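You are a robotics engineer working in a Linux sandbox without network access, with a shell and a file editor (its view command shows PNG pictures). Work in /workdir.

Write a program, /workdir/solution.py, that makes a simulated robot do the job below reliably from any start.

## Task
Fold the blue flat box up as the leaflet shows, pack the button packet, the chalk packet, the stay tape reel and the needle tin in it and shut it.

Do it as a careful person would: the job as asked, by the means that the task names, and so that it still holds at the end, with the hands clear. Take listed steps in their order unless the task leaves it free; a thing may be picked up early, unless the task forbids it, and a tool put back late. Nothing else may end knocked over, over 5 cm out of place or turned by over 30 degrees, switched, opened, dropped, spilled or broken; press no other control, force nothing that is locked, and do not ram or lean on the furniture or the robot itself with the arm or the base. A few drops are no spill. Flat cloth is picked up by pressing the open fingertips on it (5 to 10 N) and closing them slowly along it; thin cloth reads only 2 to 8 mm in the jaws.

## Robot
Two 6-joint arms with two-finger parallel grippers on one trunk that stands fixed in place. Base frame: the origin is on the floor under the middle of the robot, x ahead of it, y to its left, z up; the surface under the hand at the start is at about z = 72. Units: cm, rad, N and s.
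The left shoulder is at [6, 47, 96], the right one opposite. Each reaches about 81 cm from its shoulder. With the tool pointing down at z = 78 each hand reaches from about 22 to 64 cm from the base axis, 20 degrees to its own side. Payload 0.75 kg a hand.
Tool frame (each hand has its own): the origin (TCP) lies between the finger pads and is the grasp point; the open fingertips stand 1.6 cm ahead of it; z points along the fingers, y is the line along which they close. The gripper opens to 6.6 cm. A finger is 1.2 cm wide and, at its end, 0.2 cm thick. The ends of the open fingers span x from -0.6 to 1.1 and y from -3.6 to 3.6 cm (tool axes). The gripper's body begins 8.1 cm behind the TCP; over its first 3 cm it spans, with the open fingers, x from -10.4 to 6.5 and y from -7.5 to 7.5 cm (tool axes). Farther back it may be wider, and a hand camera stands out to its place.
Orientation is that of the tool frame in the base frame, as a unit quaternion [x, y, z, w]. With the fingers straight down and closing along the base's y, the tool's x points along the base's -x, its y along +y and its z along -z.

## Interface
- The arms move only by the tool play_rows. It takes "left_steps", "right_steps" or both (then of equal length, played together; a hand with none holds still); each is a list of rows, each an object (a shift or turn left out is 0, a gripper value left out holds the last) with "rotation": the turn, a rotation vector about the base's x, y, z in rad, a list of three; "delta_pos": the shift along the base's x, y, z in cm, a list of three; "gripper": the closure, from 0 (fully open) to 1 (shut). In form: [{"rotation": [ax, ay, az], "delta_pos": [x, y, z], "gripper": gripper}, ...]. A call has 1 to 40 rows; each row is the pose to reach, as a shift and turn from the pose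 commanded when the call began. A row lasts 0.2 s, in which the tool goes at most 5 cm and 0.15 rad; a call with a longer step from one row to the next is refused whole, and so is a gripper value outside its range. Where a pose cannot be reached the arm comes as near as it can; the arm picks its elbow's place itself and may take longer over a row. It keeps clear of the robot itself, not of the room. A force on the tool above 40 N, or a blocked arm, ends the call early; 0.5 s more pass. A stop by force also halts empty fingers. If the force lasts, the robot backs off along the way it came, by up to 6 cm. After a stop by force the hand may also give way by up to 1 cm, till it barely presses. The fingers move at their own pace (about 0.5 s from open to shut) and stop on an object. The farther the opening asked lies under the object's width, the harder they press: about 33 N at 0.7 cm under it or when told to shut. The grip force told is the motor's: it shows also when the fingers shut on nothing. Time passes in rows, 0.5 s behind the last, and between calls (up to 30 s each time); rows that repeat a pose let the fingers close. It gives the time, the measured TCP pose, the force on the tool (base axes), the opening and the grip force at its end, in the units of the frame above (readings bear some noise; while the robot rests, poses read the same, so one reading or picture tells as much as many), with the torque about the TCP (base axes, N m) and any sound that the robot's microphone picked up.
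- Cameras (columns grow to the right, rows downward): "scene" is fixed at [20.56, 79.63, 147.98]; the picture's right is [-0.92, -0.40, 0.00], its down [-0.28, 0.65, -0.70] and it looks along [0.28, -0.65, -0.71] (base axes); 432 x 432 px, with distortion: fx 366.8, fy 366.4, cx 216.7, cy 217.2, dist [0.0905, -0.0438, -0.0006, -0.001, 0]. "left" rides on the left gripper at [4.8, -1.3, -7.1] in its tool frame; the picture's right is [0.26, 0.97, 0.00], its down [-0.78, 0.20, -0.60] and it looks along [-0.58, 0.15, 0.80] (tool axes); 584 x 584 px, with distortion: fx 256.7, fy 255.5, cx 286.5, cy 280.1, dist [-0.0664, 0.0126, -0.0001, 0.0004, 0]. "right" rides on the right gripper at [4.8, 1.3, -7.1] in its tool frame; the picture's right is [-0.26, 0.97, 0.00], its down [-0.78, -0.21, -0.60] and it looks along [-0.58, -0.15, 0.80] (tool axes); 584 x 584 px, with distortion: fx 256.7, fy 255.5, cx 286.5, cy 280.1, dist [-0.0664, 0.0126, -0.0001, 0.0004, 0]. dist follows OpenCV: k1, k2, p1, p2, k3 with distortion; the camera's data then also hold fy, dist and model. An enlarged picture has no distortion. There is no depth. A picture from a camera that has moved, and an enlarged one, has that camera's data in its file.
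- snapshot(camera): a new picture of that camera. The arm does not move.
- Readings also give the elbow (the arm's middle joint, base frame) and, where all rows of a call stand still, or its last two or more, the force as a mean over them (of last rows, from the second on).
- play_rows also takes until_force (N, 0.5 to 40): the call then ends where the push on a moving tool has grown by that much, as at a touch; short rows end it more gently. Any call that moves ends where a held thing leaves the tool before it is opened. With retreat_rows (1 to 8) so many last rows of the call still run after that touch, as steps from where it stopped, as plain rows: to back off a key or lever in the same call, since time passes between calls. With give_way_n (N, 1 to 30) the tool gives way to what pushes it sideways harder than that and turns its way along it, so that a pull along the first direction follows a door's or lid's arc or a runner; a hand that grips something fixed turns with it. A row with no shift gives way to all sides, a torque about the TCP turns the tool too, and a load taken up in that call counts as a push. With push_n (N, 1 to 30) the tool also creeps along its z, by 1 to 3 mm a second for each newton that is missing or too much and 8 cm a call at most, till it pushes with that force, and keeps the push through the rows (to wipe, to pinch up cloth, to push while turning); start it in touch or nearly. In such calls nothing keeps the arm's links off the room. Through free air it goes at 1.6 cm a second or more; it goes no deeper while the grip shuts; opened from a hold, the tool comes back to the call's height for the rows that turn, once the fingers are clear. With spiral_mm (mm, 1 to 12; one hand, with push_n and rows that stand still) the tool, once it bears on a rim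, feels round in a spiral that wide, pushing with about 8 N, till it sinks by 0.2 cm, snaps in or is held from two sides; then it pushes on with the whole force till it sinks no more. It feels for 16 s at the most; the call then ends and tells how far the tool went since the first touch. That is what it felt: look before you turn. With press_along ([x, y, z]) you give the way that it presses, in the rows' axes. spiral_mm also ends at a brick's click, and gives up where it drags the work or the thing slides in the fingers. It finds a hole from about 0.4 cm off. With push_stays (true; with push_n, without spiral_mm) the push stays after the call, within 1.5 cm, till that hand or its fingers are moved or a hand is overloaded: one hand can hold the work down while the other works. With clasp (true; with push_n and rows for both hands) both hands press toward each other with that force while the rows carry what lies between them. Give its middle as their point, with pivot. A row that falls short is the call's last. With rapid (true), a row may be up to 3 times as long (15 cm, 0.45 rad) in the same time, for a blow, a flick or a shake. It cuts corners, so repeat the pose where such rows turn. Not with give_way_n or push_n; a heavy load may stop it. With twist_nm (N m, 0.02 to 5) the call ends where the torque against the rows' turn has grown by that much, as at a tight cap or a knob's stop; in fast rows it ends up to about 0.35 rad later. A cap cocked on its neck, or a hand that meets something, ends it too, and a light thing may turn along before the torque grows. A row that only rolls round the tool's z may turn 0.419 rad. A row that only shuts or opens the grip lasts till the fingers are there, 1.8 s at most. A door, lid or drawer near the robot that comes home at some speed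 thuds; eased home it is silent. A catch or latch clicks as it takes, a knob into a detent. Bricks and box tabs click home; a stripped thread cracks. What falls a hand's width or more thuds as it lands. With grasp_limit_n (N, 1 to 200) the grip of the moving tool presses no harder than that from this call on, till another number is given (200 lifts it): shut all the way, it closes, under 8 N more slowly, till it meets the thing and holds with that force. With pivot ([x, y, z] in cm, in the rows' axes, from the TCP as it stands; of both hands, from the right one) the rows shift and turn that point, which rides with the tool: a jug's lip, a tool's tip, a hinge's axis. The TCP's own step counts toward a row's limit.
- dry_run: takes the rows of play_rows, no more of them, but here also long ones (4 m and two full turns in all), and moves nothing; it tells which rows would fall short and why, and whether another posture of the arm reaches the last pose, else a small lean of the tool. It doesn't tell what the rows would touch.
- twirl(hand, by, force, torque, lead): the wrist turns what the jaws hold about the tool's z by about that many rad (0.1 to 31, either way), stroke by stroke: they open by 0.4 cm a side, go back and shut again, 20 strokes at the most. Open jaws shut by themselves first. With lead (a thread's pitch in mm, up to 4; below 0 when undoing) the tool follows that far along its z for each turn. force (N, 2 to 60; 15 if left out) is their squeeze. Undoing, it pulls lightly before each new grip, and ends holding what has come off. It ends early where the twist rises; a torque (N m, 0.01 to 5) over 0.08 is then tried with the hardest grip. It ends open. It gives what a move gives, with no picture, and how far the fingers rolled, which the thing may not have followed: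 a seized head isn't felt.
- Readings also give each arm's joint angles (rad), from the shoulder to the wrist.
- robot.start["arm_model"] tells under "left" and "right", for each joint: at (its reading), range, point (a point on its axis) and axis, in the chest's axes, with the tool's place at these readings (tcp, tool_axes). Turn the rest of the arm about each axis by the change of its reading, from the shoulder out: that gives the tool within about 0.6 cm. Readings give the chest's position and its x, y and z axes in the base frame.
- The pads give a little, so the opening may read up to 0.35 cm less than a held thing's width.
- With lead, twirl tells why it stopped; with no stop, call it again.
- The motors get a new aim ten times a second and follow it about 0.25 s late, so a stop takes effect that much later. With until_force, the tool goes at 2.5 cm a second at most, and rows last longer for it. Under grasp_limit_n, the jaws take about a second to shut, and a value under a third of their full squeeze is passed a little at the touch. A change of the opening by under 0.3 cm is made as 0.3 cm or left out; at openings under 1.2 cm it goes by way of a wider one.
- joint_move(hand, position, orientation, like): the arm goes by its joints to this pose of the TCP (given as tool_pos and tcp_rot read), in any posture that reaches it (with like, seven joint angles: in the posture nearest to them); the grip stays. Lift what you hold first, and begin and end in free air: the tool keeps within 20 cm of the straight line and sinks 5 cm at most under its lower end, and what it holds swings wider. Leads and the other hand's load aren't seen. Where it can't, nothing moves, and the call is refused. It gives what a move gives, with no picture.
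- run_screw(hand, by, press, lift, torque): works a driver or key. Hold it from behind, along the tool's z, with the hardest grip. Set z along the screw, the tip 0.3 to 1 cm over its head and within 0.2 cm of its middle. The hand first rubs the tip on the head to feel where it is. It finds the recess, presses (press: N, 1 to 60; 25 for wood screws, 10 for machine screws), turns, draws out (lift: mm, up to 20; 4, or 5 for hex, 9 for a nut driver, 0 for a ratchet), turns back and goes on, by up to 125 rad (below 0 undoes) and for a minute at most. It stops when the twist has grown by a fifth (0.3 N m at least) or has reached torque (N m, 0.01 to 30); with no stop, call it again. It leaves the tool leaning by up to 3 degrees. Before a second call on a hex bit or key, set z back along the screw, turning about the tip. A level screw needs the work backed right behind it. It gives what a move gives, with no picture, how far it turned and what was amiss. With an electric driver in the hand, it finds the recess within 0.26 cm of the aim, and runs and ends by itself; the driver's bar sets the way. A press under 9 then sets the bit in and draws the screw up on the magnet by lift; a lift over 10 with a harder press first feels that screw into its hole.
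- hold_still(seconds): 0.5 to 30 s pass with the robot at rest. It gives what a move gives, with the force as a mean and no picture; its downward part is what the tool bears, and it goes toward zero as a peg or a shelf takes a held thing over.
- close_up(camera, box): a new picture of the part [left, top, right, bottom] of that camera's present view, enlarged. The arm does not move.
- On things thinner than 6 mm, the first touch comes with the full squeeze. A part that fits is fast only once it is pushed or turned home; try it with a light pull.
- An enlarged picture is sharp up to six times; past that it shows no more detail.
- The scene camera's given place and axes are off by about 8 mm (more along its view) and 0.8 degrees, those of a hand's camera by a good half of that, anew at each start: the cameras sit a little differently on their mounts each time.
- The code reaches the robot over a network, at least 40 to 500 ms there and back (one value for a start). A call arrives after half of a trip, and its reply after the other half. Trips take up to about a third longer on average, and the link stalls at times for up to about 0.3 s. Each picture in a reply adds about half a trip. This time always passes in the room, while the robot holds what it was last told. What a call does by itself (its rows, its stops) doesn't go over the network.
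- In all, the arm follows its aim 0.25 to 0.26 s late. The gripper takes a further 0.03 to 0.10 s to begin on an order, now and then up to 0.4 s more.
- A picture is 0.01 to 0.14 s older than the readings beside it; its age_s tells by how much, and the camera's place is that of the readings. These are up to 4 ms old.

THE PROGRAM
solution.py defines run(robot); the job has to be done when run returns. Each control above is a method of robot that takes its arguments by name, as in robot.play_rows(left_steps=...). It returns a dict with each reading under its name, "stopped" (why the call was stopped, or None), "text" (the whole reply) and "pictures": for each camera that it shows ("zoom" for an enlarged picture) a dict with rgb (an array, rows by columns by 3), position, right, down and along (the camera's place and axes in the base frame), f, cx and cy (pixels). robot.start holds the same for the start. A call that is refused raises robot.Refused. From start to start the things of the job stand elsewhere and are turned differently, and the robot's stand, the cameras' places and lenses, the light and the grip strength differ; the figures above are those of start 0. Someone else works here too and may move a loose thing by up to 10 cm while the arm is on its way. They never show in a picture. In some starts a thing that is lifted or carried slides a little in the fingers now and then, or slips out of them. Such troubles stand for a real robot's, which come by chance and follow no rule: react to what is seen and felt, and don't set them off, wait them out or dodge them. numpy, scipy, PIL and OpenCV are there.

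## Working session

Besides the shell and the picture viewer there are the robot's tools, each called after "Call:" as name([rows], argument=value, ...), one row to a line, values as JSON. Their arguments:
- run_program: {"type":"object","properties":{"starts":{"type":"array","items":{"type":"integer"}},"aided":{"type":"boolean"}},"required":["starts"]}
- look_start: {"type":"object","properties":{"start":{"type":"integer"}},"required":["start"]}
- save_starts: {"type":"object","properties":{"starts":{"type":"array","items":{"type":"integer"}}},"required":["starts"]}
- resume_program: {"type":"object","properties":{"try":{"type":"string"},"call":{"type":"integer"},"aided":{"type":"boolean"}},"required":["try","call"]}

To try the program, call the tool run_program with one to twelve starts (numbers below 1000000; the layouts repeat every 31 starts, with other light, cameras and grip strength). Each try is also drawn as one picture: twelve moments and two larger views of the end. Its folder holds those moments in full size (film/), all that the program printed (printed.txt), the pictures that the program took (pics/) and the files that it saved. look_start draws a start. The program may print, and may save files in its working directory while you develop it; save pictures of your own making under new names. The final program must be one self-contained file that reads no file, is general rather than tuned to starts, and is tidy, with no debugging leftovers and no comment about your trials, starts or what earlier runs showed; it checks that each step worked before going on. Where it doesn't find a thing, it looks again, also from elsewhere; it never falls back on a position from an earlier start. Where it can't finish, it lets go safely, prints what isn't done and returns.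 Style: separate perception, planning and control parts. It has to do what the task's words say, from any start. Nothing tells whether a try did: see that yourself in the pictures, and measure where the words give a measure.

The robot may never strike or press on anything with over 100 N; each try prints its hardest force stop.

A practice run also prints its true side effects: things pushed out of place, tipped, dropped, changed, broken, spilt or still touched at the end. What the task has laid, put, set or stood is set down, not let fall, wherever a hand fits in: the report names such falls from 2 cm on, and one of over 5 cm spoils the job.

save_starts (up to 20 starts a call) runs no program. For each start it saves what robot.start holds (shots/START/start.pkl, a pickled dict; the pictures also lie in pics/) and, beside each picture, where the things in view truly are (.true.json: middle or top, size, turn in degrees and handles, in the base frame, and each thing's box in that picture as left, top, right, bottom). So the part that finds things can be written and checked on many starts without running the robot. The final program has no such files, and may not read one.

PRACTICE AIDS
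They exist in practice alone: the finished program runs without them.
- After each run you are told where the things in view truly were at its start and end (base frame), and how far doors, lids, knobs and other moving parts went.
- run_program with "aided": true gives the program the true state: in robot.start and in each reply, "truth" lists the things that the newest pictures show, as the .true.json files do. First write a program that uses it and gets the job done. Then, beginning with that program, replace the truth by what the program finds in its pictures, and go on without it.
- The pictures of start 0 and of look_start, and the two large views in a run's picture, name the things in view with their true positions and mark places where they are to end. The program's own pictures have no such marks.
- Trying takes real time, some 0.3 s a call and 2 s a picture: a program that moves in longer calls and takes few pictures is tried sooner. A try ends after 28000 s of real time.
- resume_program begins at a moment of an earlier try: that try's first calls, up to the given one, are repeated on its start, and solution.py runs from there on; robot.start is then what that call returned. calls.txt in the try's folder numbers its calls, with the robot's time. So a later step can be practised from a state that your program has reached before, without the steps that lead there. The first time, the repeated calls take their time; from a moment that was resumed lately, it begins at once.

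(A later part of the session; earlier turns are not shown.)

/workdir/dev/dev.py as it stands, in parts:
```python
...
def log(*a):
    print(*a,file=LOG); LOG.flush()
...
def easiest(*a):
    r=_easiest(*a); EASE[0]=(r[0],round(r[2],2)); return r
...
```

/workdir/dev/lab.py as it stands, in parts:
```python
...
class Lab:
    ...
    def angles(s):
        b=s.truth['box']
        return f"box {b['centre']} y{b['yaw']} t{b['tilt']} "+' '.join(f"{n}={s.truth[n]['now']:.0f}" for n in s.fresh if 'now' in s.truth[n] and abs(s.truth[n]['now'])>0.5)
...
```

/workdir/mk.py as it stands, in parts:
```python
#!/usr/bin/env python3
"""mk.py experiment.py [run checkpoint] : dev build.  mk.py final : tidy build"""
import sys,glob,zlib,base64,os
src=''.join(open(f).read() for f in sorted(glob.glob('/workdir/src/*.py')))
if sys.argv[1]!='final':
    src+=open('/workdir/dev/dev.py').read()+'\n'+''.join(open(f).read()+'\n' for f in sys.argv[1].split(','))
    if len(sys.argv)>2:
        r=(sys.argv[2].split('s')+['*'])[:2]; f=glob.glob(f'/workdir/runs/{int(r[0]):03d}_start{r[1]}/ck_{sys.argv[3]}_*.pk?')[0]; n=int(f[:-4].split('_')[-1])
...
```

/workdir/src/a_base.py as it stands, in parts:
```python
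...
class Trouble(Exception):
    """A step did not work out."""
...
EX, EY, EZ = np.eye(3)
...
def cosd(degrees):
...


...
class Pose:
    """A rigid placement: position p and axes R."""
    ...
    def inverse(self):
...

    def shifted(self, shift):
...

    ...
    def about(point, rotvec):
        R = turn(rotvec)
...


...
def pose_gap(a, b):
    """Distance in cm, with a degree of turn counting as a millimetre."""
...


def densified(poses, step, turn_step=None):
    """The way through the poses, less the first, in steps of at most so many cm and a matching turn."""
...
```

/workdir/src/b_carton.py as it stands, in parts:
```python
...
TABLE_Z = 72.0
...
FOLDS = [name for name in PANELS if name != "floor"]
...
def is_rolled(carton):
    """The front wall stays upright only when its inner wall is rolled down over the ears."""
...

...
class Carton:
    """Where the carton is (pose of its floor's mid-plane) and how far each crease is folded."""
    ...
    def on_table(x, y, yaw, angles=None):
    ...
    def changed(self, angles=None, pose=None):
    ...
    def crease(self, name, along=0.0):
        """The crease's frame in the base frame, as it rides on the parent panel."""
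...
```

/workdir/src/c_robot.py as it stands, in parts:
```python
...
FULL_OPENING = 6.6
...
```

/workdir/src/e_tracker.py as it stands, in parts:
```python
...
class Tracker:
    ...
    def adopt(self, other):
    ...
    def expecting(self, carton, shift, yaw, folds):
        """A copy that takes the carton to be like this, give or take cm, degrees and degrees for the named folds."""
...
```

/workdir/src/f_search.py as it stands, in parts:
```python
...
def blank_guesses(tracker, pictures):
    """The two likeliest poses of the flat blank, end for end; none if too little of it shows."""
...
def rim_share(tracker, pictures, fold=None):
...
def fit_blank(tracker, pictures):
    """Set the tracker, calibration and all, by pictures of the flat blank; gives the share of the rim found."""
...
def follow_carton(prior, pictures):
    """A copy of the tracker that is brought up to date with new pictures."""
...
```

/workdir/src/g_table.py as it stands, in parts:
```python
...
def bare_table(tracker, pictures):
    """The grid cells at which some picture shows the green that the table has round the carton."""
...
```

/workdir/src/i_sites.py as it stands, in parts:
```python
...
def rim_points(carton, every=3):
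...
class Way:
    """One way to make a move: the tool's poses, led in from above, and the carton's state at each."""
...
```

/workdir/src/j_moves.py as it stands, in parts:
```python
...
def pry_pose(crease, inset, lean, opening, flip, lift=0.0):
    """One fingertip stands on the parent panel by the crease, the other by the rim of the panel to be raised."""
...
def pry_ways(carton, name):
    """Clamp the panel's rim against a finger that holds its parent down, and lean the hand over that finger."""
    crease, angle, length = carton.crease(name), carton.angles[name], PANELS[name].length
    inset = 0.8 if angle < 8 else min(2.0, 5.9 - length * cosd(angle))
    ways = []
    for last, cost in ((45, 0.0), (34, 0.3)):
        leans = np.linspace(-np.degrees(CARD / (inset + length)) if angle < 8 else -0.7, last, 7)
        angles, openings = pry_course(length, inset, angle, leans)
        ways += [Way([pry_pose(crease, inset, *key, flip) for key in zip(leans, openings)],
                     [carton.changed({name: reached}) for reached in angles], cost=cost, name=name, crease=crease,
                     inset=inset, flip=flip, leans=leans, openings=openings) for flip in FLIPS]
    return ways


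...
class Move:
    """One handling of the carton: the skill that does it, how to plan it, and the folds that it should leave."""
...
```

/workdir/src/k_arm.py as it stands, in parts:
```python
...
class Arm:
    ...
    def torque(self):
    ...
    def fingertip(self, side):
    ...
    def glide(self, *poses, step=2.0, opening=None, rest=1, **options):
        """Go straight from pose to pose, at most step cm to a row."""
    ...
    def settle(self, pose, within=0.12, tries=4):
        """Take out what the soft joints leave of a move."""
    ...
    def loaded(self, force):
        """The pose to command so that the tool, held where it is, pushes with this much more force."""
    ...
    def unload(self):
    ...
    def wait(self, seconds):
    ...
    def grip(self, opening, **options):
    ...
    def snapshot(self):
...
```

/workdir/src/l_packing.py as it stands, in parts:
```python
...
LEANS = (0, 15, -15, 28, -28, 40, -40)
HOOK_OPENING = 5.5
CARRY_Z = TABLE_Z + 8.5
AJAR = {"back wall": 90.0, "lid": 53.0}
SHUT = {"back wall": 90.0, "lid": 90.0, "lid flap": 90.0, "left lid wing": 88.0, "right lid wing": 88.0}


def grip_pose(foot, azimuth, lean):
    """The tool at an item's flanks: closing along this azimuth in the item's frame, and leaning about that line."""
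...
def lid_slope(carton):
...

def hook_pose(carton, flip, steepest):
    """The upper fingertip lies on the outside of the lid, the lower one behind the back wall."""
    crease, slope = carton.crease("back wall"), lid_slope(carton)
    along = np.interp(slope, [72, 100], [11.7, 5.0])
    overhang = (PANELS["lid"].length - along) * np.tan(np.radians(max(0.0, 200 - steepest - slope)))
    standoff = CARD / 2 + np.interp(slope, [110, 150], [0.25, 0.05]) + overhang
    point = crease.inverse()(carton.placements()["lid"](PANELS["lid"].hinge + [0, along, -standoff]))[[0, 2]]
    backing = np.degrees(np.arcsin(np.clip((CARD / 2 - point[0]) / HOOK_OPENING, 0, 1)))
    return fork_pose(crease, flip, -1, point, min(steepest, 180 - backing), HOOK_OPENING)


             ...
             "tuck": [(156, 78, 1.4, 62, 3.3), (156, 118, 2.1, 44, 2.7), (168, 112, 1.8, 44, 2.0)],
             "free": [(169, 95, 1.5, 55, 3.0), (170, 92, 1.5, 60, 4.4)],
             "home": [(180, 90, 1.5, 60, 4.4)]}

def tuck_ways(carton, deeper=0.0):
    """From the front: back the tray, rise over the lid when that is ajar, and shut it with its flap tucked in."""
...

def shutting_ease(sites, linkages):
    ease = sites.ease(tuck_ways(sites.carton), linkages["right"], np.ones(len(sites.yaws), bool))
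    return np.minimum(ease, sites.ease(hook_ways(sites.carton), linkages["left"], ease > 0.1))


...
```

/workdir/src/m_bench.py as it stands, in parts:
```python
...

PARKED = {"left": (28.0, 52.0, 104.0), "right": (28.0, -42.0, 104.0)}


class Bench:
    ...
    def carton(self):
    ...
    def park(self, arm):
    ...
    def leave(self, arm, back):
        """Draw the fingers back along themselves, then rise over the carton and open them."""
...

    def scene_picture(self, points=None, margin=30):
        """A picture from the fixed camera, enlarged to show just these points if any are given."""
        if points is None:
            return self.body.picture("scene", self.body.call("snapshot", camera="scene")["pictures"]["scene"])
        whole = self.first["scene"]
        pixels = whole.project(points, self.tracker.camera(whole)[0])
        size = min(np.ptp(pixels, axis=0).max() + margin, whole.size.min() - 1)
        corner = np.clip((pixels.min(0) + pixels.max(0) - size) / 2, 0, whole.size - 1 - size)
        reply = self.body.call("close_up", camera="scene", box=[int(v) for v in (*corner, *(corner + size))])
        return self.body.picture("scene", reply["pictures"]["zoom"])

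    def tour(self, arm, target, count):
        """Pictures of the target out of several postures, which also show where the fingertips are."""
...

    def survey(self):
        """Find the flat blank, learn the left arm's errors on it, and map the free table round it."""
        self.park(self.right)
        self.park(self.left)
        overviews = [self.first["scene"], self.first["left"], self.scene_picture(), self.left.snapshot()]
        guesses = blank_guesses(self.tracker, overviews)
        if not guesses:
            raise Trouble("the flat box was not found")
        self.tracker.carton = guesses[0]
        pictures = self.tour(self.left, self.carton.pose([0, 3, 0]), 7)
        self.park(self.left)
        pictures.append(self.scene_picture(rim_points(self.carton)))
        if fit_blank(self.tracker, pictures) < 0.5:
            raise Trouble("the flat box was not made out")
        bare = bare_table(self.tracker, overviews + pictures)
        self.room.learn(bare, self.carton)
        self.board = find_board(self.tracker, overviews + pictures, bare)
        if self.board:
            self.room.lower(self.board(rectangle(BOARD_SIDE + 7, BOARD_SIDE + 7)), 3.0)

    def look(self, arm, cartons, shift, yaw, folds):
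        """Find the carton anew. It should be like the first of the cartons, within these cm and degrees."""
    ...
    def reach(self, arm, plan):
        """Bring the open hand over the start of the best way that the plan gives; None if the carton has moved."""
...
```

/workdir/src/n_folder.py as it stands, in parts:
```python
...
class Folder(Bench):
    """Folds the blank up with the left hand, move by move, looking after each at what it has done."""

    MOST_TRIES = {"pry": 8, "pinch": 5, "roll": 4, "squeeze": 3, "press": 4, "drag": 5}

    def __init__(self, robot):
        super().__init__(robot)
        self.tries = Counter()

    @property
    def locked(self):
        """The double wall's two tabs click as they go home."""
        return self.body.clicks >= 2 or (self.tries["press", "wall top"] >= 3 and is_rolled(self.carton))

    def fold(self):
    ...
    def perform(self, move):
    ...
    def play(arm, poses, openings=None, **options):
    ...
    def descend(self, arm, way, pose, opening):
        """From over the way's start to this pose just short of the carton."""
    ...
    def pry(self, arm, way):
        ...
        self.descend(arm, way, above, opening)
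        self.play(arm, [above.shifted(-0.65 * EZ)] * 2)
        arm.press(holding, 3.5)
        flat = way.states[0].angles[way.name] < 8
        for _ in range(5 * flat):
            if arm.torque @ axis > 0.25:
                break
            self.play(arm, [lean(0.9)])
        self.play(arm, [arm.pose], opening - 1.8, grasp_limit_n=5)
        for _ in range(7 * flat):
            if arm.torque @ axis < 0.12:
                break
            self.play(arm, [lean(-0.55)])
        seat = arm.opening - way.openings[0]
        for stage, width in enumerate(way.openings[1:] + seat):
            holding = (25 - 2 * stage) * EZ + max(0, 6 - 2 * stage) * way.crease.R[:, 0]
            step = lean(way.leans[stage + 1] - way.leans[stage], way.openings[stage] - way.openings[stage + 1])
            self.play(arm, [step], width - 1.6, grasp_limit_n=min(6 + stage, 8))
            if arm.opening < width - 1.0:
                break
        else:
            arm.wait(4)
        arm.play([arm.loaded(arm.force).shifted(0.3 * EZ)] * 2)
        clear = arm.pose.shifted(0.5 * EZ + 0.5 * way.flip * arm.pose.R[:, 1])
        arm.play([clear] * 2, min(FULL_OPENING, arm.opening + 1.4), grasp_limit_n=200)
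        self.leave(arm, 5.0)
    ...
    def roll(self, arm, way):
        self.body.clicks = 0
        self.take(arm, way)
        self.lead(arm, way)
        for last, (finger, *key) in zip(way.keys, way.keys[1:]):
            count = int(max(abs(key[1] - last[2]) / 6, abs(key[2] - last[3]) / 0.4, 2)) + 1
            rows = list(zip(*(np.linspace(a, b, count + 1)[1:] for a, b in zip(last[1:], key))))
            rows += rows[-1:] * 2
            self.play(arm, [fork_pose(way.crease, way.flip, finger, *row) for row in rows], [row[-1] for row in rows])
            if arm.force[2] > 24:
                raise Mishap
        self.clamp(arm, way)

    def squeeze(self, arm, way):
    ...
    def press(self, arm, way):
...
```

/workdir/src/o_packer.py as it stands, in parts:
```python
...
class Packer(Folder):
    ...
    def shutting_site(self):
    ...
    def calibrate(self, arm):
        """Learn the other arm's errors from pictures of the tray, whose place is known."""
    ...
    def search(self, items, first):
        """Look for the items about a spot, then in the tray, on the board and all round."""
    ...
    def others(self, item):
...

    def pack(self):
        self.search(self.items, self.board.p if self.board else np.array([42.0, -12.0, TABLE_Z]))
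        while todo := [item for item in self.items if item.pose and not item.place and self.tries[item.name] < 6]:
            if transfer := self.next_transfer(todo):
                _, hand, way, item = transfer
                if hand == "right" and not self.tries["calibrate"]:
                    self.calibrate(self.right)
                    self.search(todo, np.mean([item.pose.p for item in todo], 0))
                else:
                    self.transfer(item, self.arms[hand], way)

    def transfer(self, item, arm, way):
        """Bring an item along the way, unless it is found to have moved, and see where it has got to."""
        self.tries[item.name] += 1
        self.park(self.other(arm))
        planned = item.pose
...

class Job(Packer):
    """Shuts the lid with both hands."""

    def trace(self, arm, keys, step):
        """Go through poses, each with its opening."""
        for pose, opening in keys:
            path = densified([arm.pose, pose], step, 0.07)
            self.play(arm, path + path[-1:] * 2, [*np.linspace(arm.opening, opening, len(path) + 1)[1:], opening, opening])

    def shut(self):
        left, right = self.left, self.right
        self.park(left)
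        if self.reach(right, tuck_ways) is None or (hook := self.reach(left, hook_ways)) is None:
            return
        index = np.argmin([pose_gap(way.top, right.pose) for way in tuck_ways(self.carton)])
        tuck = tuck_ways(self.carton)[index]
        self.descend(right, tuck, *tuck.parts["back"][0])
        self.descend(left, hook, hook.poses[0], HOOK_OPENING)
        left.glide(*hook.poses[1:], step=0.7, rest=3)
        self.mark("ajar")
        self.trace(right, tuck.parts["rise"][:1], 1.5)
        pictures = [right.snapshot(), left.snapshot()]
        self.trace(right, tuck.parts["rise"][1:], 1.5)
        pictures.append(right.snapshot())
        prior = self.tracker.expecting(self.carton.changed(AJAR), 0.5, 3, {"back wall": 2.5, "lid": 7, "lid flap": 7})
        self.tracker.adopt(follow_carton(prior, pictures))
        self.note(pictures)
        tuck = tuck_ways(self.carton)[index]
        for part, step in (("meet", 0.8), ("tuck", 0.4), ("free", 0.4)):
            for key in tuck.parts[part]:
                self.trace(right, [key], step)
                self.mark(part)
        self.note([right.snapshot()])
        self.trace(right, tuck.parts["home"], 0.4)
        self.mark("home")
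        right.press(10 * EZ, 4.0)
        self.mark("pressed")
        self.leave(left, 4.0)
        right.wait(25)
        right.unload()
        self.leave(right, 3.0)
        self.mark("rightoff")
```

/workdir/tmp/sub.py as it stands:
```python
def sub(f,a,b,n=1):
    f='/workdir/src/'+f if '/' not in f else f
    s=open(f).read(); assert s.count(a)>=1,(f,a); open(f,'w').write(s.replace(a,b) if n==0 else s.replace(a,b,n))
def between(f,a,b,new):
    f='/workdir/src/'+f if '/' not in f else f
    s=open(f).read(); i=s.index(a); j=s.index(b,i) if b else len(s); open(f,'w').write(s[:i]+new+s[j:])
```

```bash
cd /workdir && mkdir -p bak/c8 && cp -r src dev bak/c8/ && cat > dev/pry.py <<'E'
PV=dict(g0=5,g=(6,7,8,8,8,8),down=25,out=6,thr=0.12)
def pry(self, arm, way):
    axis, holding = way.crease.R[:, 1], PV['down'] * EZ + PV['out'] * way.crease.R[:, 0]
    def show(tag):
        I=way.crease.inverse(); t=sorted([I(arm.fingertip(s))[[0,2]] for s in(1,-1)],key=lambda v:v[0]); z=I.R@arm.pose.R[:,2]
        if PV.get('v'): log('   ',tag,'in',t[0],'out',t[1],f'lean {np.degrees(np.arctan2(z[0],-z[2])):.1f}','F',(way.crease.R.T@arm.force).round(),f"M {arm.torque@axis:.2f} w {arm.opening} g {self.body.readings['left_grip_force']:.0f}",TRUTH[way.name].get('now') if way.name in FRESH else '?')
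    def lean(degrees, closing=0.0):
        over = Pose.about(arm.fingertip(-way.flip), -axis * np.radians(degrees))
        pose = over @ arm.loaded(0.6 * (arm.force - holding))
        return pose.shifted(-way.flip * pose.R[:, 1] * closing / 2)
    opening = way.openings[0] + 0.5
    above = pry_pose(way.crease, way.inset, way.leans[0] + 1.3, opening, way.flip, 0.4)
    self.descend(arm, way, above, opening)
    self.play(arm, [above.shifted(-0.65 * EZ)] * 2)
    arm.press(holding, 3.5); show('down')
    flat = way.states[0].angles[way.name] < 8
    for _ in range(5 * flat):
        if arm.torque @ axis > 0.25:
            break
        self.play(arm, [lean(0.9)]); show('+')
    self.play(arm, [arm.pose], opening - 1.8, grasp_limit_n=PV['g0']); show('shut')
    for _ in range(7 * flat):
        if arm.torque @ axis < PV['thr']:
            break
        self.play(arm, [lean(-0.55)]); show('-')
    seat = arm.opening - way.openings[0]
    for stage, width in enumerate(way.openings[1:] + seat):
        holding = (PV['down'] - 2 * stage) * EZ + max(0, PV['out'] - 2 * stage) * way.crease.R[:, 0]
        step = lean(way.leans[stage + 1] - way.leans[stage], way.openings[stage] - way.openings[stage + 1])
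        self.play(arm, [step], width - 1.6, grasp_limit_n=PV['g'][stage]); show(f's{stage}')
        if arm.opening < width - 1.0:
            break
    else:
        arm.wait(4)
    NOTE.append(f'st{stage}')
    arm.play([arm.loaded(arm.force).shifted(0.3 * EZ)] * 2)
    clear = arm.pose.shifted(0.5 * EZ + 0.5 * way.flip * arm.pose.R[:, 1])
    arm.play([clear] * 2, min(FULL_OPENING, arm.opening + 1.4), grasp_limit_n=200)
    self.leave(arm, 5.0)
Folder.pry=pry
def try_pry(B,name,n=1):
    for _ in range(n):
        if B.carton.angles[name]<8 and easiest(pry_ways(B.carton,name),B.left.linkage,B.room,B.left.joints)[2]>0.1:
            B.perform(Move("pry", name, lambda c: pry_ways(c, name), {name: 20}))
E
cat > dev/x.py <<'E'
def experiment(B):
    PV.update(v=1,g0=10,g=(13,13,12,10,8,8))
    try_pry(B,'left lid wing',1)
    try_pry(B,'lid flap',1)
E
./mk.py dev/pk.py,dev/pry.py,dev/x.py 60s47 m26
```

```text
resume 060_start47 622
```

Call:
resume_program(try="060_start47", call=622, aided=true)

```text
start 47: the program ran to its end; ended at 1109 s after 50 calls; force stops 2, the hardest at 51 N; side effects: none; picture: runs/067_start47/film.png
truly, at the start (base frame, cm): blue flat box middle [37.5, 11.4, 72.1], turned -20.0 degrees; button packet middle [40.2, -26.1, 73.6], turned 87.0 degrees; blue flat box inside top [37.6, 11.6, 72.3], turned -20.0 degrees; chalk packet middle [32.1, -17.1, 73.6], turned 87.0 degrees; stay tape reel middle [40.6, -17.6, 73.6], turned 87.0 degrees; needle tin middle [31.6, -25.7, 73.6], turned 87.0 degrees; trimmings board middle [36.1, -21.6, 72.4], turned 87.0 degrees; blue flat box front wall middle [34.2, 2.2, 72.1], turned to -0.0 degrees (shut 90.0, open 0.0); blue flat box wall top middle [33.3, -0.3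, 72.1], turned to -0.0 degrees (shut 90.0, open 0.0); blue flat box inner wall middle [32.4, -2.8, 72.1], turned to 0.0 degrees (shut 90.0, open 0.0); blue flat box left front ear middle [23.3, 5.9, 72.1], turned to -0.0 degrees (shut 90.0, open 0.0); blue flat box right front ear middle [44.9, -1.9, 72.1], turned to -0.0 degrees (shut 90.0, open 0.0); blue flat box left side middle [26.7, 15.3, 72.1], turned to 0.0 degrees (shut 90.0, open 0.0); blue flat box right side middle [48.4, 7.5, 72.1], turned to 0.0 degrees (shut 90.0, open 0.0); blue flat box back wall middle [40.8, 20.6, 72.1], turned to -0.0 degrees (shut 90.0, open 0.0); blue flat box left back ear middle [30.0, 24.5, 72.1], turned to 0.0 degrees (shut 90.0, open 0.0)
truly, at the end (base frame, cm): blue flat box middle [32.0, 50.8, 72.2], turned -157.0 degrees; button packet middle [40.2, -26.1, 73.6], turned 87.0 degrees; blue flat box inside top [32.1, 50.7, 72.3], turned -157.0 degrees; chalk packet middle [32.1, -17.1, 73.6], turned 87.0 degrees; stay tape reel middle [40.6, -17.6, 73.6], turned 87.0 degrees; needle tin middle [31.6, -25.7, 73.6], turned 87.0 degrees; blue flat box left back ear middle [40.8, 46.7, 74.6], turned to 87.0 degrees (shut 90.0, open 0.0); blue flat box left lid wing middle [49.1, 37.1, 72.3], turned to 3.8 degrees (shut 90.0, open 0.0); blue flat box lid middle [39.3, 33.3, 72.1], turned to 0.0 degrees (shut 90.0, open 0.0); blue flat box back wall middle [35.8, 41.8, 72.2], turned to -0.0 degrees (shut 90.0, open 0.0); blue flat box left side middle [40.5, 54.4, 74.5], turned to 88.2 degrees (shut 90.0, open 0.0); blue flat box right back ear middle [28.7, 41.6, 74.6], turned to 86.3 degrees (shut 90.0, open 0.0); blue flat box lid flap middle [42.7, 25.2, 72.3], turned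 to 4.2 degrees (shut 90.0, open 0.0); blue flat box right lid wing middle [29.8, 29.0, 72.2], turned to 0.3 degrees (shut 90.0, open 0.0); blue flat box wall top middle [29.2, 57.4, 77.0], turned to 70.5 degrees (shut 90.0, open 0.0); blue flat box right side middle [23.5, 47.3, 74.5], turned to 88.2 degrees (shut 90.0, open 0.0)
truly, parts that move: blue flat box front wall turns from 90 (shut) to 0 (open) degrees: -0 at the start, -0 to 94 on the way, 89.5 at the end; blue flat box wall top turns from 90 (shut) to 0 (open) degrees: -0 at the start, -0 to 104.8 on the way, 70.5 at the end; blue flat box inner wall turns from 90 (shut) to 0 (open) degrees: 0 at the start, 0 to 108.5 on the way, 104 at the end; blue flat box left front ear turns from 90 (shut) to 0 (open) degrees: -0 at the start, -9.1 to 147.4 on the way, 89.6 at the end; blue flat box right front ear turns from 90 (shut) to 0 (open) degrees: -0 at the start, -8 to 148.6 on the way, 89.6 at the end; blue flat box left side turns from 90 (shut) to 0 (open) degrees: 0 at the start, 0 to 140.5 on the way, 88.2 at the end; blue flat box right side turns from 90 (shut) to 0 (open) degrees: 0 at the start, 0 to 140 on the way, 88.2 at the end; blue flat box back wall turns from 90 (shut) to 0 (open) degrees: -0 at the start, -1.3 to 1.2 on the way, -0 at the end
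```

```bash
cd /workdir && cat runs/067_start47/log.txt | cut -c1-200
```

```text
    down in [-1.27  0.27] out [ 4.01 -0.01] lean -3.0 F [ 5.  2. 24.] M -0.71 w 5.29 g 3 0.5
    + in [-1.25  0.26] out [ 4.01 -0.01] lean -3.0 F [ 8. -3. 29.] M -0.37 w 5.27 g 2 0.5
    + in [-1.26  0.23] out [3.91 0.04] lean -2.1 F [10. -2. 28.] M 0.75 w 5.17 g 0 0.5
    shut in [-1.24  0.24] out [3.64 0.05] lean -2.2 F [ 7.  0. 28.] M 0.64 w 4.89 g 9 0.5
    - in [-1.26  0.24] out [3.63 0.04] lean -2.3 F [ 4.  0. 24.] M 0.32 w 4.89 g 9 0.4
    - in [-1.28  0.25] out [3.61 0.04] lean -2.5 F [ 5.  2. 23.] M 0.22 w 4.89 g 9 0.2
    - in [-1.34  0.27] out [3.52 0.  ] lean -3.1 F [ 2.  2. 24.] M -0.46 w 4.87 g 9 0.0
    s0 in [-1.33  0.27] out [3.49 0.58] lean 3.7 F [10. -3. 30.] M 0.71 w 4.83 g 11 8.7
    s1 in [-1.34  0.27] out [3.32 1.29] lean 12.4 F [ 4. -3. 22.] M 0.64 w 4.77 g 12 19.4
    s2 in [-1.21  0.29] out [1.65 1.33] lean 20.0 F [-3.  3. 21.] M 0.31 w 3.04 g 0 3.8
m26 #623 pry LLW e(0, 0.91) st2 v2:0.84 (33.1,51.0,-156)[-0.8,-0.6,-1] FW90 WT90/70 IW90/106 LS90 LFE90 LBE88 LLW5 RS90? RFE90? RBE87
    down in [-1.02  0.27] out [4.19 0.04] lean -2.5 F [ 9.  1. 25.] M 0.60 w 5.21 g 0 0.1
    shut in [-1.02  0.25] out [3.8  0.02] lean -2.7 F [ 7.  1. 28.] M 0.70 w 4.83 g 7 0.2
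    - in [-1.02  0.26] out [3.81 0.01] lean -2.9 F [ 3. -4. 23.] M 0.19 w 4.83 g 10 0.0
    - in [-1.03  0.27] out [ 3.79 -0.  ] lean -3.2 F [ 3. -2. 26.] M -0.22 w 4.83 g 10 0.0
    s0 in [-0.96  0.26] out [3.75 0.53] lean 3.3 F [ 9.  2. 29.] M 0.81 w 4.72 g 13 8.4
    s1 in [-0.96  0.26] out [3.6  1.21] lean 11.9 F [ 6.  2. 24.] M 0.65 w 4.66 g 11 18.7
    s2 in [-0.83  0.28] out [2.19 1.38] lean 20.0 F [-1. -1. 17.] M 0.26 w 3.21 g 0 4.2
m27 #650 pry FLAP e(1, 0.95) st2 v2:0.95 (32.9,51.4,-156)[-0.9,-0.6,-1] FW90? WT90/70 IW90? FLAP0/4 LS90 LFE90? LBE87 LLW3 RS90 RFE90? RBE85
end #50 clock 1108.3 real 82
```

```bash
cd /workdir && python3 - <<'E'
exec(open('/workdir/tmp/sub.py').read())
sub('dev/pry.py',"holding = (PV['down'] - 2 * stage) * EZ + max(0, PV['out'] - 2 * stage) * way.crease.R[:, 0]","holding = PV['downs'][stage] * EZ + PV['outs'][stage] * way.crease.R[:, 0]")
sub('dev/pry.py',"PV=dict(","PV=dict(downs=(25,23,21,19,17,15),outs=(6,4,2,0,0,0),")
sub('src/j_moves.py',"inset = 0.8 if angle < 8 else min(2.0, 5.9 - length * cosd(angle))","inset = min(1.4, 5.6 - length) if angle < 8 else min(2.0, 5.9 - length * cosd(angle))")
E
cat > dev/x.py <<'E'
def experiment(B):
    PV.update(v=1,g0=10,g=(13,15,15,14,10,8),downs=(25,28,29,27,22,18),outs=(6,7,7,5,2,0))
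    try_pry(B,'left lid wing',1)
    try_pry(B,'lid flap',1)
E
./mk.py dev/pk.py,dev/pry.py,dev/x.py 60s47 m26
```

```text
resume 060_start47 622
```

Call:
resume_program(try="060_start47", call=622, aided=true)

```text
start 47: the program ran to its end; ended at 1107 s after 49 calls; force stops 2, the hardest at 51 N; side effects: none; picture: runs/068_start47/film.png
truly, at the start (base frame, cm): blue flat box middle [37.5, 11.4, 72.1], turned -20.0 degrees; button packet middle [40.2, -26.1, 73.6], turned 87.0 degrees; blue flat box inside top [37.6, 11.6, 72.3], turned -20.0 degrees; chalk packet middle [32.1, -17.1, 73.6], turned 87.0 degrees; stay tape reel middle [40.6, -17.6, 73.6], turned 87.0 degrees; needle tin middle [31.6, -25.7, 73.6], turned 87.0 degrees; trimmings board middle [36.1, -21.6, 72.4], turned 87.0 degrees; blue flat box front wall middle [34.2, 2.2, 72.1], turned to -0.0 degrees (shut 90.0, open 0.0); blue flat box wall top middle [33.3, -0.3, 72.1], turned to -0.0 degrees (shut 90.0, open 0.0); blue flat box inner wall middle [32.4, -2.8, 72.1], turned to 0.0 degrees (shut 90.0, open 0.0); blue flat box left front ear middle [23.3, 5.9, 72.1], turned to -0.0 degrees (shut 90.0, open 0.0); blue flat box right front ear middle [44.9, -1.9, 72.1], turned to -0.0 degrees (shut 90.0, open 0.0); blue flat box left side middle [26.7, 15.3, 72.1], turned to 0.0 degrees (shut 90.0, open 0.0); blue flat box right side middle [48.4, 7.5, 72.1], turned to 0.0 degrees (shut 90.0, open 0.0); blue flat box back wall middle [40.8, 20.6, 72.1], turned to -0.0 degrees (shut 90.0, open 0.0); blue flat box left back ear middle [30.0, 24.5, 72.1], turned to 0.0 degrees (shut 90.0, open 0.0)
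truly, at the end (base frame, cm): blue flat box middle [31.9, 51.0, 72.2], turned -157.0 degrees; button packet middle [40.2, -26.1, 73.6], turned 87.0 degrees; blue flat box inside top [31.9, 50.8, 72.3], turned -157.0 degrees; chalk packet middle [32.1, -17.1, 73.6], turned 87.0 degrees; stay tape reel middle [40.6, -17.6, 73.6], turned 87.0 degrees; needle tin middle [31.6, -25.7, 73.6], turned 87.0 degrees; blue flat box left back ear middle [40.7, 46.9, 74.6], turned to 87.0 degrees (shut 90.0, open 0.0); blue flat box left side middle [40.4, 54.6, 74.5], turned to 88.3 degrees (shut 90.0, open 0.0); blue flat box back wall middle [35.7, 42.0, 72.2], turned to -0.0 degrees (shut 90.0, open 0.0); blue flat box left lid wing middle [49.0, 37.3, 72.3], turned to 5.5 degrees (shut 90.0, open 0.0); blue flat box right back ear middle [28.6, 41.7, 74.6], turned to 86.3 degrees (shut 90.0, open 0.0); blue flat box lid middle [39.3, 33.4, 72.1], turned to 0.0 degrees (shut 90.0, open 0.0); blue flat box wall top middle [29.1, 57.5, 77.0], turned to 70.4 degrees (shut 90.0, open 0.0); blue flat box left front ear middle [34.9, 60.0, 74.6], turned to 89.6 degrees (shut 90.0, open 0.0); blue flat box inner wall middle [29.3, 57.0, 74.8], turned to 104.3 degrees (shut 90.0, open 0.0); blue flat box front wall middle [29.0, 57.8, 74.5], turned to 89.4 degrees (shut 90.0, open 0.0)
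truly, parts that move: blue flat box front wall turns from 90 (shut) to 0 (open) degrees: -0 at the start, -0 to 94 on the way, 89.4 at the end; blue flat box wall top turns from 90 (shut) to 0 (open) degrees: -0 at the start, -0 to 104.8 on the way, 70.4 at the end; blue flat box inner wall turns from 90 (shut) to 0 (open) degrees: 0 at the start, 0 to 108.5 on the way, 104.3 at the end; blue flat box left front ear turns from 90 (shut) to 0 (open) degrees: -0 at the start, -9.1 to 147.4 on the way, 89.6 at the end; blue flat box right front ear turns from 90 (shut) to 0 (open) degrees: -0 at the start, -8 to 148.6 on the way, 89.6 at the end; blue flat box left side turns from 90 (shut) to 0 (open) degrees: 0 at the start, 0 to 140.5 on the way, 88.3 at the end; blue flat box right side turns from 90 (shut) to 0 (open) degrees: 0 at the start, 0 to 140 on the way, 88.3 at the end; blue flat box back wall turns from 90 (shut) to 0 (open) degrees: -0 at the start, -1.3 to 1.2 on the way, -0 at the end
```

```bash
cd /workdir && ./sheet.py zzz | cut -c1-200
```

```text
    down in [-1.9   0.28] out [ 3.99 -0.01] lean -2.8 F [ 5.  2. 23.] M -1.00 w 5.9 g 3 0.5
    + in [-1.9   0.26] out [3.98 0.  ] lean -2.5 F [12. -3. 28.] M 0.18 w 5.88 g 3 0.5
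    + in [-1.92  0.2 ] out [3.86 0.02] lean -1.9 F [ 7. -2. 28.] M 0.83 w 5.78 g 0 0.5
    shut in [-1.89  0.22] out [3.44 0.07] lean -1.6 F [ 5. -1. 31.] M 0.84 w 5.33 g 9 1.1
    - in [-1.9   0.24] out [3.43 0.08] lean -1.7 F [ 3.  2. 23.] M 0.42 w 5.33 g 10 1.1
    - in [-2.01  0.28] out [3.31 0.04] lean -2.7 F [ 4.  2. 23.] M 0.01 w 5.33 g 10 0.0
    s0 in [-2.02  0.26] out [3.25 0.66] lean 4.3 F [ 8. -2. 29.] M 0.75 w 5.29 g 12 9.8
    s1 in [-2.    0.28] out [3.11 1.39] lean 12.2 F [ 5.  2. 31.] M 0.88 w 5.23 g 14 20.8
    s2 in [-1.99  0.29] out [1.15 1.42] lean 19.8 F [ 3.  0. 29.] M 0.42 w 3.34 g 0 5.5
m26 #623 pry LLW e(0, 0.94) st2 v2:0.86 (33.1,51.0,-156)[-0.9,-0.6,-1] FW90 WT90/70 IW90/106 LS90 LFE90 LBE88 LLW6 RS90? RFE90? RBE87
    down in [-1.89  0.24] out [ 4.02 -0.04] lean -2.7 F [ 3.  0. 26.] M -0.40 w 5.92 g 2 0.1
    + in [-1.91  0.25] out [ 3.9  -0.02] lean -2.6 F [ 9.  2. 26.] M 0.77 w 5.82 g 0 0.1
    shut in [-1.91  0.23] out [ 3.6  -0.02] lean -2.6 F [ 8.  0. 27.] M 0.74 w 5.52 g 9 0.3
    - in [-1.92  0.24] out [ 3.6  -0.01] lean -2.6 F [ 2. -3. 22.] M 0.41 w 5.52 g 9 0.3
    - in [-1.77  0.29] out [3.6  0.01] lean -3.0 F [ 5. -1. 22.] M -0.53 w 5.38 g 8 0.0
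    s0 in [-1.77  0.25] out [3.53 0.63] lean 4.1 F [ 9.  2. 32.] M 0.95 w 5.31 g 11 9.8
    s1 in [-1.76  0.25] out [3.35 1.35] lean 12.1 F [ 7. -1. 28.] M 0.74 w 5.23 g 14 21.0
    s2 in [-1.7   0.28] out [1.63 1.47] lean 19.7 F [ 2. -0. 25.] M 0.33 w 3.53 g 0 6.9
m27 #648 pry FLAP e(1, 0.95) st2 v2:0.94 (32.7,51.5,-156)[-0.8,-0.5,-1] FW90 WT90/70 IW90/104 FLAP4? LS90 LFE90 LBE86 LLW5 RS90? RFE90? RBE86
end #49 clock 1107.1 real 84

/workdir/runs/068_start47 0
```

```bash
cd /workdir && python3 - <<'E'
exec(open('/workdir/tmp/sub.py').read())
F='src/n_folder.py'
sub(F,'''    MOST_TRIES = {"pry": 8, "pinch": 5, "roll": 4, "squeeze": 3, "press": 4, "drag": 5}
''','''    MOST_TRIES = {"pry": 14, "pinch": 8, "roll": 6, "squeeze": 7, "press": 7, "drag": 8}
    # For each stage of a pry: the forces down and inward on the carton, and the share of the squeeze.
    PRY_LOADS = [(25, 6, 0.9), (27, 6, 1.0), (27, 6, 1.0), (25, 4, 0.9), (21, 2, 0.7), (17, 0, 0.6)]
    PRY_SQUEEZES = (14, 12, 17)
''')
sub(F,'''        return self.body.clicks >= 2 or (self.tries["press", "wall top"] >= 3 and is_rolled(self.carton))
''','''        return self.tries["press", "wall top"] >= (1 if self.body.clicks >= 2 else 5)
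''')
sub(F,'''        self.play(arm, [arm.pose], opening - 1.8, grasp_limit_n=5)
''','''        squeeze = self.PRY_SQUEEZES[(self.tries["pry", way.name] - 1) % len(self.PRY_SQUEEZES)]
        self.play(arm, [arm.pose], opening - 1.8, grasp_limit_n=9)
''')
sub(F,'''        for stage, width in enumerate(way.openings[1:] + seat):
            holding = (25 - 2 * stage) * EZ + max(0, 6 - 2 * stage) * way.crease.R[:, 0]
''','''        for stage, (down, inward, share) in enumerate(self.PRY_LOADS):
            holding, width = down * EZ + inward * way.crease.R[:, 0], way.openings[stage + 1] + seat
''')
sub(F,"grasp_limit_n=min(6 + stage, 8))","grasp_limit_n=share * squeeze)")
sub(F,'''        self.body.clicks = 0
''','''        self.body.clicks = self.tries["press", "wall top"] = self.tries["squeeze", "inner wall"] = 0
''')

F='src/m_bench.py'
between(F,'    def survey(self):','        bare = bare_table(','''    def survey(self):
        """Find the flat blank, learn the left arm's errors on it, and map the free table round it."""
        self.park(self.right)
        self.park(self.left)
        overviews, untaught = [self.first["scene"], self.first["left"]], copy.copy(self.tracker)
        for spot in SEARCH_SPOTS:
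            overviews += [self.scene_picture(), self.left.snapshot()]
            guesses = blank_guesses(self.tracker, overviews)
            self.tracker.carton = guesses[0] if guesses else Carton.on_table(*spot, 0)
            pictures = self.tour(self.left, self.carton.pose([0, 3, 0]), 7)
            self.park(self.left)
            pictures.append(self.scene_picture(rim_points(self.carton)))
            if fit_blank(self.tracker, pictures) > 0.5:
                break
            self.tracker.adopt(untaught)
            overviews = []
        else:
            raise Trouble("the flat box was not found")
''')
sub(F,'''PARKED = {"left": (28.0, 52.0, 104.0), "right": (28.0, -42.0, 104.0)}
''','''PARKED = {"left": (28.0, 52.0, 104.0), "right": (28.0, -42.0, 104.0)}
SEARCH_SPOTS = [(40, 20), (40, 45), (40, 0)]
''')
sub(F,'''    def scene_picture(''','''    def let_go(self):
        """Set down whatever a hand holds, and draw both hands up and away."""
        for arm in self.arms.values():
            if arm.is_holding:
                arm.glide(Pose([*arm.pose.p[:2], TABLE_Z + 2], arm.pose.R), step=0.5, until_force=6)
            arm.grip(arm.opening + 1.5, grasp_limit_n=200)
            self.leave(arm, 3.0)

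    def scene_picture(''')

F='src/l_packing.py'
sub(F,'''AJAR = {"back wall": 90.0, "lid": 53.0}
SHUT = {"back wall": 90.0, "lid": 90.0, "lid flap": 90.0, "left lid wing": 88.0, "right lid wing": 88.0}
''','''AJAR = {"back wall": 90.0, "lid": 53.0}
TUCKED = {"back wall": 90.0, "lid": 83.0, "lid flap": 92.0}
SHUT = {"back wall": 89.0, "lid": 91.0, "lid flap": 88.0, "left lid wing": 88.0, "right lid wing": 88.0}
SPRUNG_OPEN = {"back wall": 50.0, "lid": 50.0}
''')
sub(F,'''(170, 92, 1.5, 60, 4.4)],
             "home": [(180, 90, 1.5, 60, 4.4)]}''','''(170, 92, 1.5, 60, 4.4), (174, 92, 1.5, 60, 4.4)],
             "home": [(166, 92, 1.5, 60, 4.4), (180.5, 90, 1.5, 60, 4.4)]}''')
sub(F,'''def hook_pose(''','''def is_tucked(carton):
    """The lid stays down by itself only when its flap is caught behind the front wall."""
    return lid_slope(carton) > 163


def hook_pose(''')
sub(F,'''def shutting_ease(''','''def home_ways(carton):
    """Press down a lid whose flap is tucked in."""
    return [Way([pose for pose, _ in way.parts["home"]], [carton] * 2, 2.0, parts=way.parts) for way in tuck_ways(carton)]


def shutting_ease(''')

F='src/o_packer.py'
between(F,'    def pack(self):','            if transfer :=','''    def pack(self):
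        self.search(self.items, self.board.p if self.board else np.array([42.0, -12.0, TABLE_Z]))
        self.fetch()
        unseen = [item for item in self.others(None) if item.place]
        for picture in islice(self.overviews(self.carton.pose.p), 3):
            if not (unseen := [item for item in unseen if not self.spot(item, picture, item.pose.p, 2.0)]):
                break
        if astray := unseen + [item for item in self.items if not item.pose]:
            self.search(astray, self.carton.pose.p)
        self.fetch()

    def fetch(self):
        """Bring in the items that have been found outside the tray."""
        while todo := [item for item in self.items if item.pose and not item.place and self.tries[item.name] < 9]:
''')
s=open(F).read(); s=s[:s.index('class Job(Packer)')]+'''class Job(Packer):
    """Shuts the lid with both hands."""

    def trace(self, arm, keys, step):
        """Go through poses, each with its opening."""
        for pose, opening in keys:
            path = densified([arm.pose, pose], step, 0.07)
            self.play(arm, path + path[-1:] * 2, [*np.linspace(arm.opening, opening, len(path) + 1)[1:], opening, opening])

    def see_lid(self, cartons, pictures):
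        """See how the lid stands while the left hand holds the back wall; it is like one of the cartons."""
        priors = [self.tracker.expecting(carton, 0.5, 3, {"back wall": 2.5, "lid": 7, "lid flap": 7}) for carton in cartons]
        pictures = [*pictures, self.right.snapshot(), self.left.snapshot()]
        self.tracker.adopt(max((follow_carton(prior, pictures) for prior in priors),
                               key=lambda trial: rim_share(trial, pictures) + rim_share(trial, pictures, "lid")))

    def bring_lid_over(self, hook, tuck):
        """The right hand backs the tray while the left one pushes the lid over, and then rises above the lid."""
        self.descend(self.right, tuck, *tuck.parts["back"][0])
        self.descend(self.left, hook, hook.poses[0], HOOK_OPENING)
        if not self.left.glide(*hook.poses[1:], step=0.7, rest=3):
            raise Mishap
        self.trace(self.right, tuck.parts["rise"][:1], 1.5)
        picture = self.right.snapshot()
        self.trace(self.right, tuck.parts["rise"][1:], 1.5)
        self.see_lid([self.carton.changed(AJAR)], [picture])

    def tuck_flap(self, index):
        """Tuck the flap in and let go of the lid to see whether it stays; if not, bend the flap farther."""
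        for deeper in (0.0, 0.35, 0.7):
            ajar, parts = self.carton, tuck_ways(self.carton, deeper)[index].parts
            self.trace(self.right, parts["meet"], 0.8)
            self.trace(self.right, parts["tuck"] + parts["free"], 0.4)
            self.trace(self.right, parts["meet"][:1] + parts["rise"][1:], 1.5)
            self.see_lid([ajar.changed(TUCKED), ajar], [])
            if is_tucked(self.carton):
                return
        raise Mishap

    def press_home(self, parts):
        """Hold the lid down flush for a while, so that its creases settle."""
        self.trace(self.right, parts["home"][:1], 1.5)
        self.trace(self.right, parts["home"][1:], 0.4)
        self.right.wait(30)

    def close_lid(self):
        self.park(self.left)
        if not (tuck := self.reach(self.right, tuck_ways)) or not (hook := self.reach(self.left, hook_ways)):
            return
        ways, sprung = tuck_ways(self.carton), {**self.carton.angles, **SPRUNG_OPEN}
        index = np.argmin([pose_gap(way.top, tuck.top) for way in ways])
        try:
            self.bring_lid_over(hook, ways[index])
            self.tuck_flap(index)
            self.press_home(tuck_ways(self.carton)[index].parts)
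        except Mishap:
            self.tries["shut"] += 1
        self.leave(self.right, 3.0)
        self.park(self.right)
        self.leave(self.left, 4.0)
        self.look(self.left, [self.carton.changed(sprung), self.carton.changed(SHUT)], 1.0, 5,
                  {"back wall": 7, "lid": 10, "lid flap": 8})

    def press_lid(self):
        self.park(self.left)
        if way := self.reach(self.right, home_ways):
            try:
                self.press_home(way.parts)
            except Mishap:
                self.right.unload()
            self.leave(self.right, 3.0)
            self.park(self.right)
            self.look(self.left, [self.carton], 1.0, 5, {"back wall": 3, "lid": 6})

    def shut(self):
        while not is_tucked(self.carton):
            self.tries["shut"] += 1
            if self.tries["shut"] > 7:
                raise Trouble("the lid would not stay down")
            self.shutting_site()
            if not self.tries["calibrate"]:
                self.calibrate(self.right)
            self.close_lid()
        for _ in range(3):
            if lid_slope(self.carton) < FLUSH:
                self.press_lid()
        self.park(self.left)

    def persist(self, step):
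        """Do a step of the job; after trouble let go, find the box anew and take the step up where it stands."""
        for _ in range(3):
            try:
                return step()
            except Trouble:
                self.let_go()
                self.park(self.right)
                self.look(self.left, [self.carton], 5, 20, {name: 10 for name in FOLDS if self.carton.angles[name] > 3})
        return step()

    def undone(self):
        """What is still to be done, as far as it is known."""
        folded = is_rolled(self.carton) and self.body.clicks >= 2
        return (["folding the box up with both tabs home"] * (not folded)
                + [f"packing the {item.name}" for item in self.items if not item.place]
                + ["shutting the lid flush"] * int(lid_slope(self.carton) < FLUSH))


def run(robot):
    job = Job(robot)
    try:
        job.survey()
        for step in (job.fold, job.pack, job.shut):
            job.persist(step)
    except Trouble as trouble:
        print(f"Stopped, because {trouble}.")
        job.let_go()
    undone = job.undone()
    print(f"Not done: {', '.join(undone)}." if undone else "The box is folded, packed and shut.")
'''
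open(F,'w').write(s)
sub('src/l_packing.py','''HOOK_OPENING = 5.5
''','''HOOK_OPENING, FLUSH = 5.5, 177.5
''')
E
grep -n "def between" -A6 tmp/sub.py; sed -n '/def survey/,/def look/p' src/m_bench.py; sed -n '/def pack/,/def transfer/p' src/o_packer.py
```

```text
4:def between(f,a,b,new):
5-    f='/workdir/src/'+f if '/' not in f else f
6-    s=open(f).read(); i=s.index(a); j=s.index(b,i) if b else len(s); open(f,'w').write(s[:i]+new+s[j:])
    def survey(self):
        """Find the flat blank, learn the left arm's errors on it, and map the free table round it."""
        self.park(self.right)
        self.park(self.left)
        overviews, untaught = [self.first["scene"], self.first["left"]], copy.copy(self.tracker)
        for spot in SEARCH_SPOTS:
            overviews += [self.scene_picture(), self.left.snapshot()]
            guesses = blank_guesses(self.tracker, overviews)
            self.tracker.carton = guesses[0] if guesses else Carton.on_table(*spot, 0)
            pictures = self.tour(self.left, self.carton.pose([0, 3, 0]), 7)
            self.park(self.left)
            pictures.append(self.scene_picture(rim_points(self.carton)))
            if fit_blank(self.tracker, pictures) > 0.5:
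                break
            self.tracker.adopt(untaught)
            overviews = []
        else:
            raise Trouble("the flat box was not found")
        bare = bare_table(self.tracker, overviews + pictures)
        self.room.learn(bare, self.carton)
        self.board = find_board(self.tracker, overviews + pictures, bare)
        if self.board:
            self.room.lower(self.board(rectangle(BOARD_SIDE + 7, BOARD_SIDE + 7)), 3.0)

    def look(self, arm, cartons, shift, yaw, folds):
    def pack(self):
        self.search(self.items, self.board.p if self.board else np.array([42.0, -12.0, TABLE_Z]))
        self.fetch()
        unseen = [item for item in self.others(None) if item.place]
        for picture in islice(self.overviews(self.carton.pose.p), 3):
            if not (unseen := [item for item in unseen if not self.spot(item, picture, item.pose.p, 2.0)]):
                break
        if astray := unseen + [item for item in self.items if not item.pose]:
            self.search(astray, self.carton.pose.p)
        self.fetch()

    def fetch(self):
        """Bring in the items that have been found outside the tray."""
        while todo := [item for item in self.items if item.pose and not item.place and self.tries[item.name] < 9]:
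            if transfer := self.next_transfer(todo):
                _, hand, way, item = transfer
                if hand == "right" and not self.tries["calibrate"]:
                    self.calibrate(self.right)
                    self.search(todo, np.mean([item.pose.p for item in todo], 0))
                else:
                    self.transfer(item, self.arms[hand], way)

    def transfer(self, item, arm, way):
```

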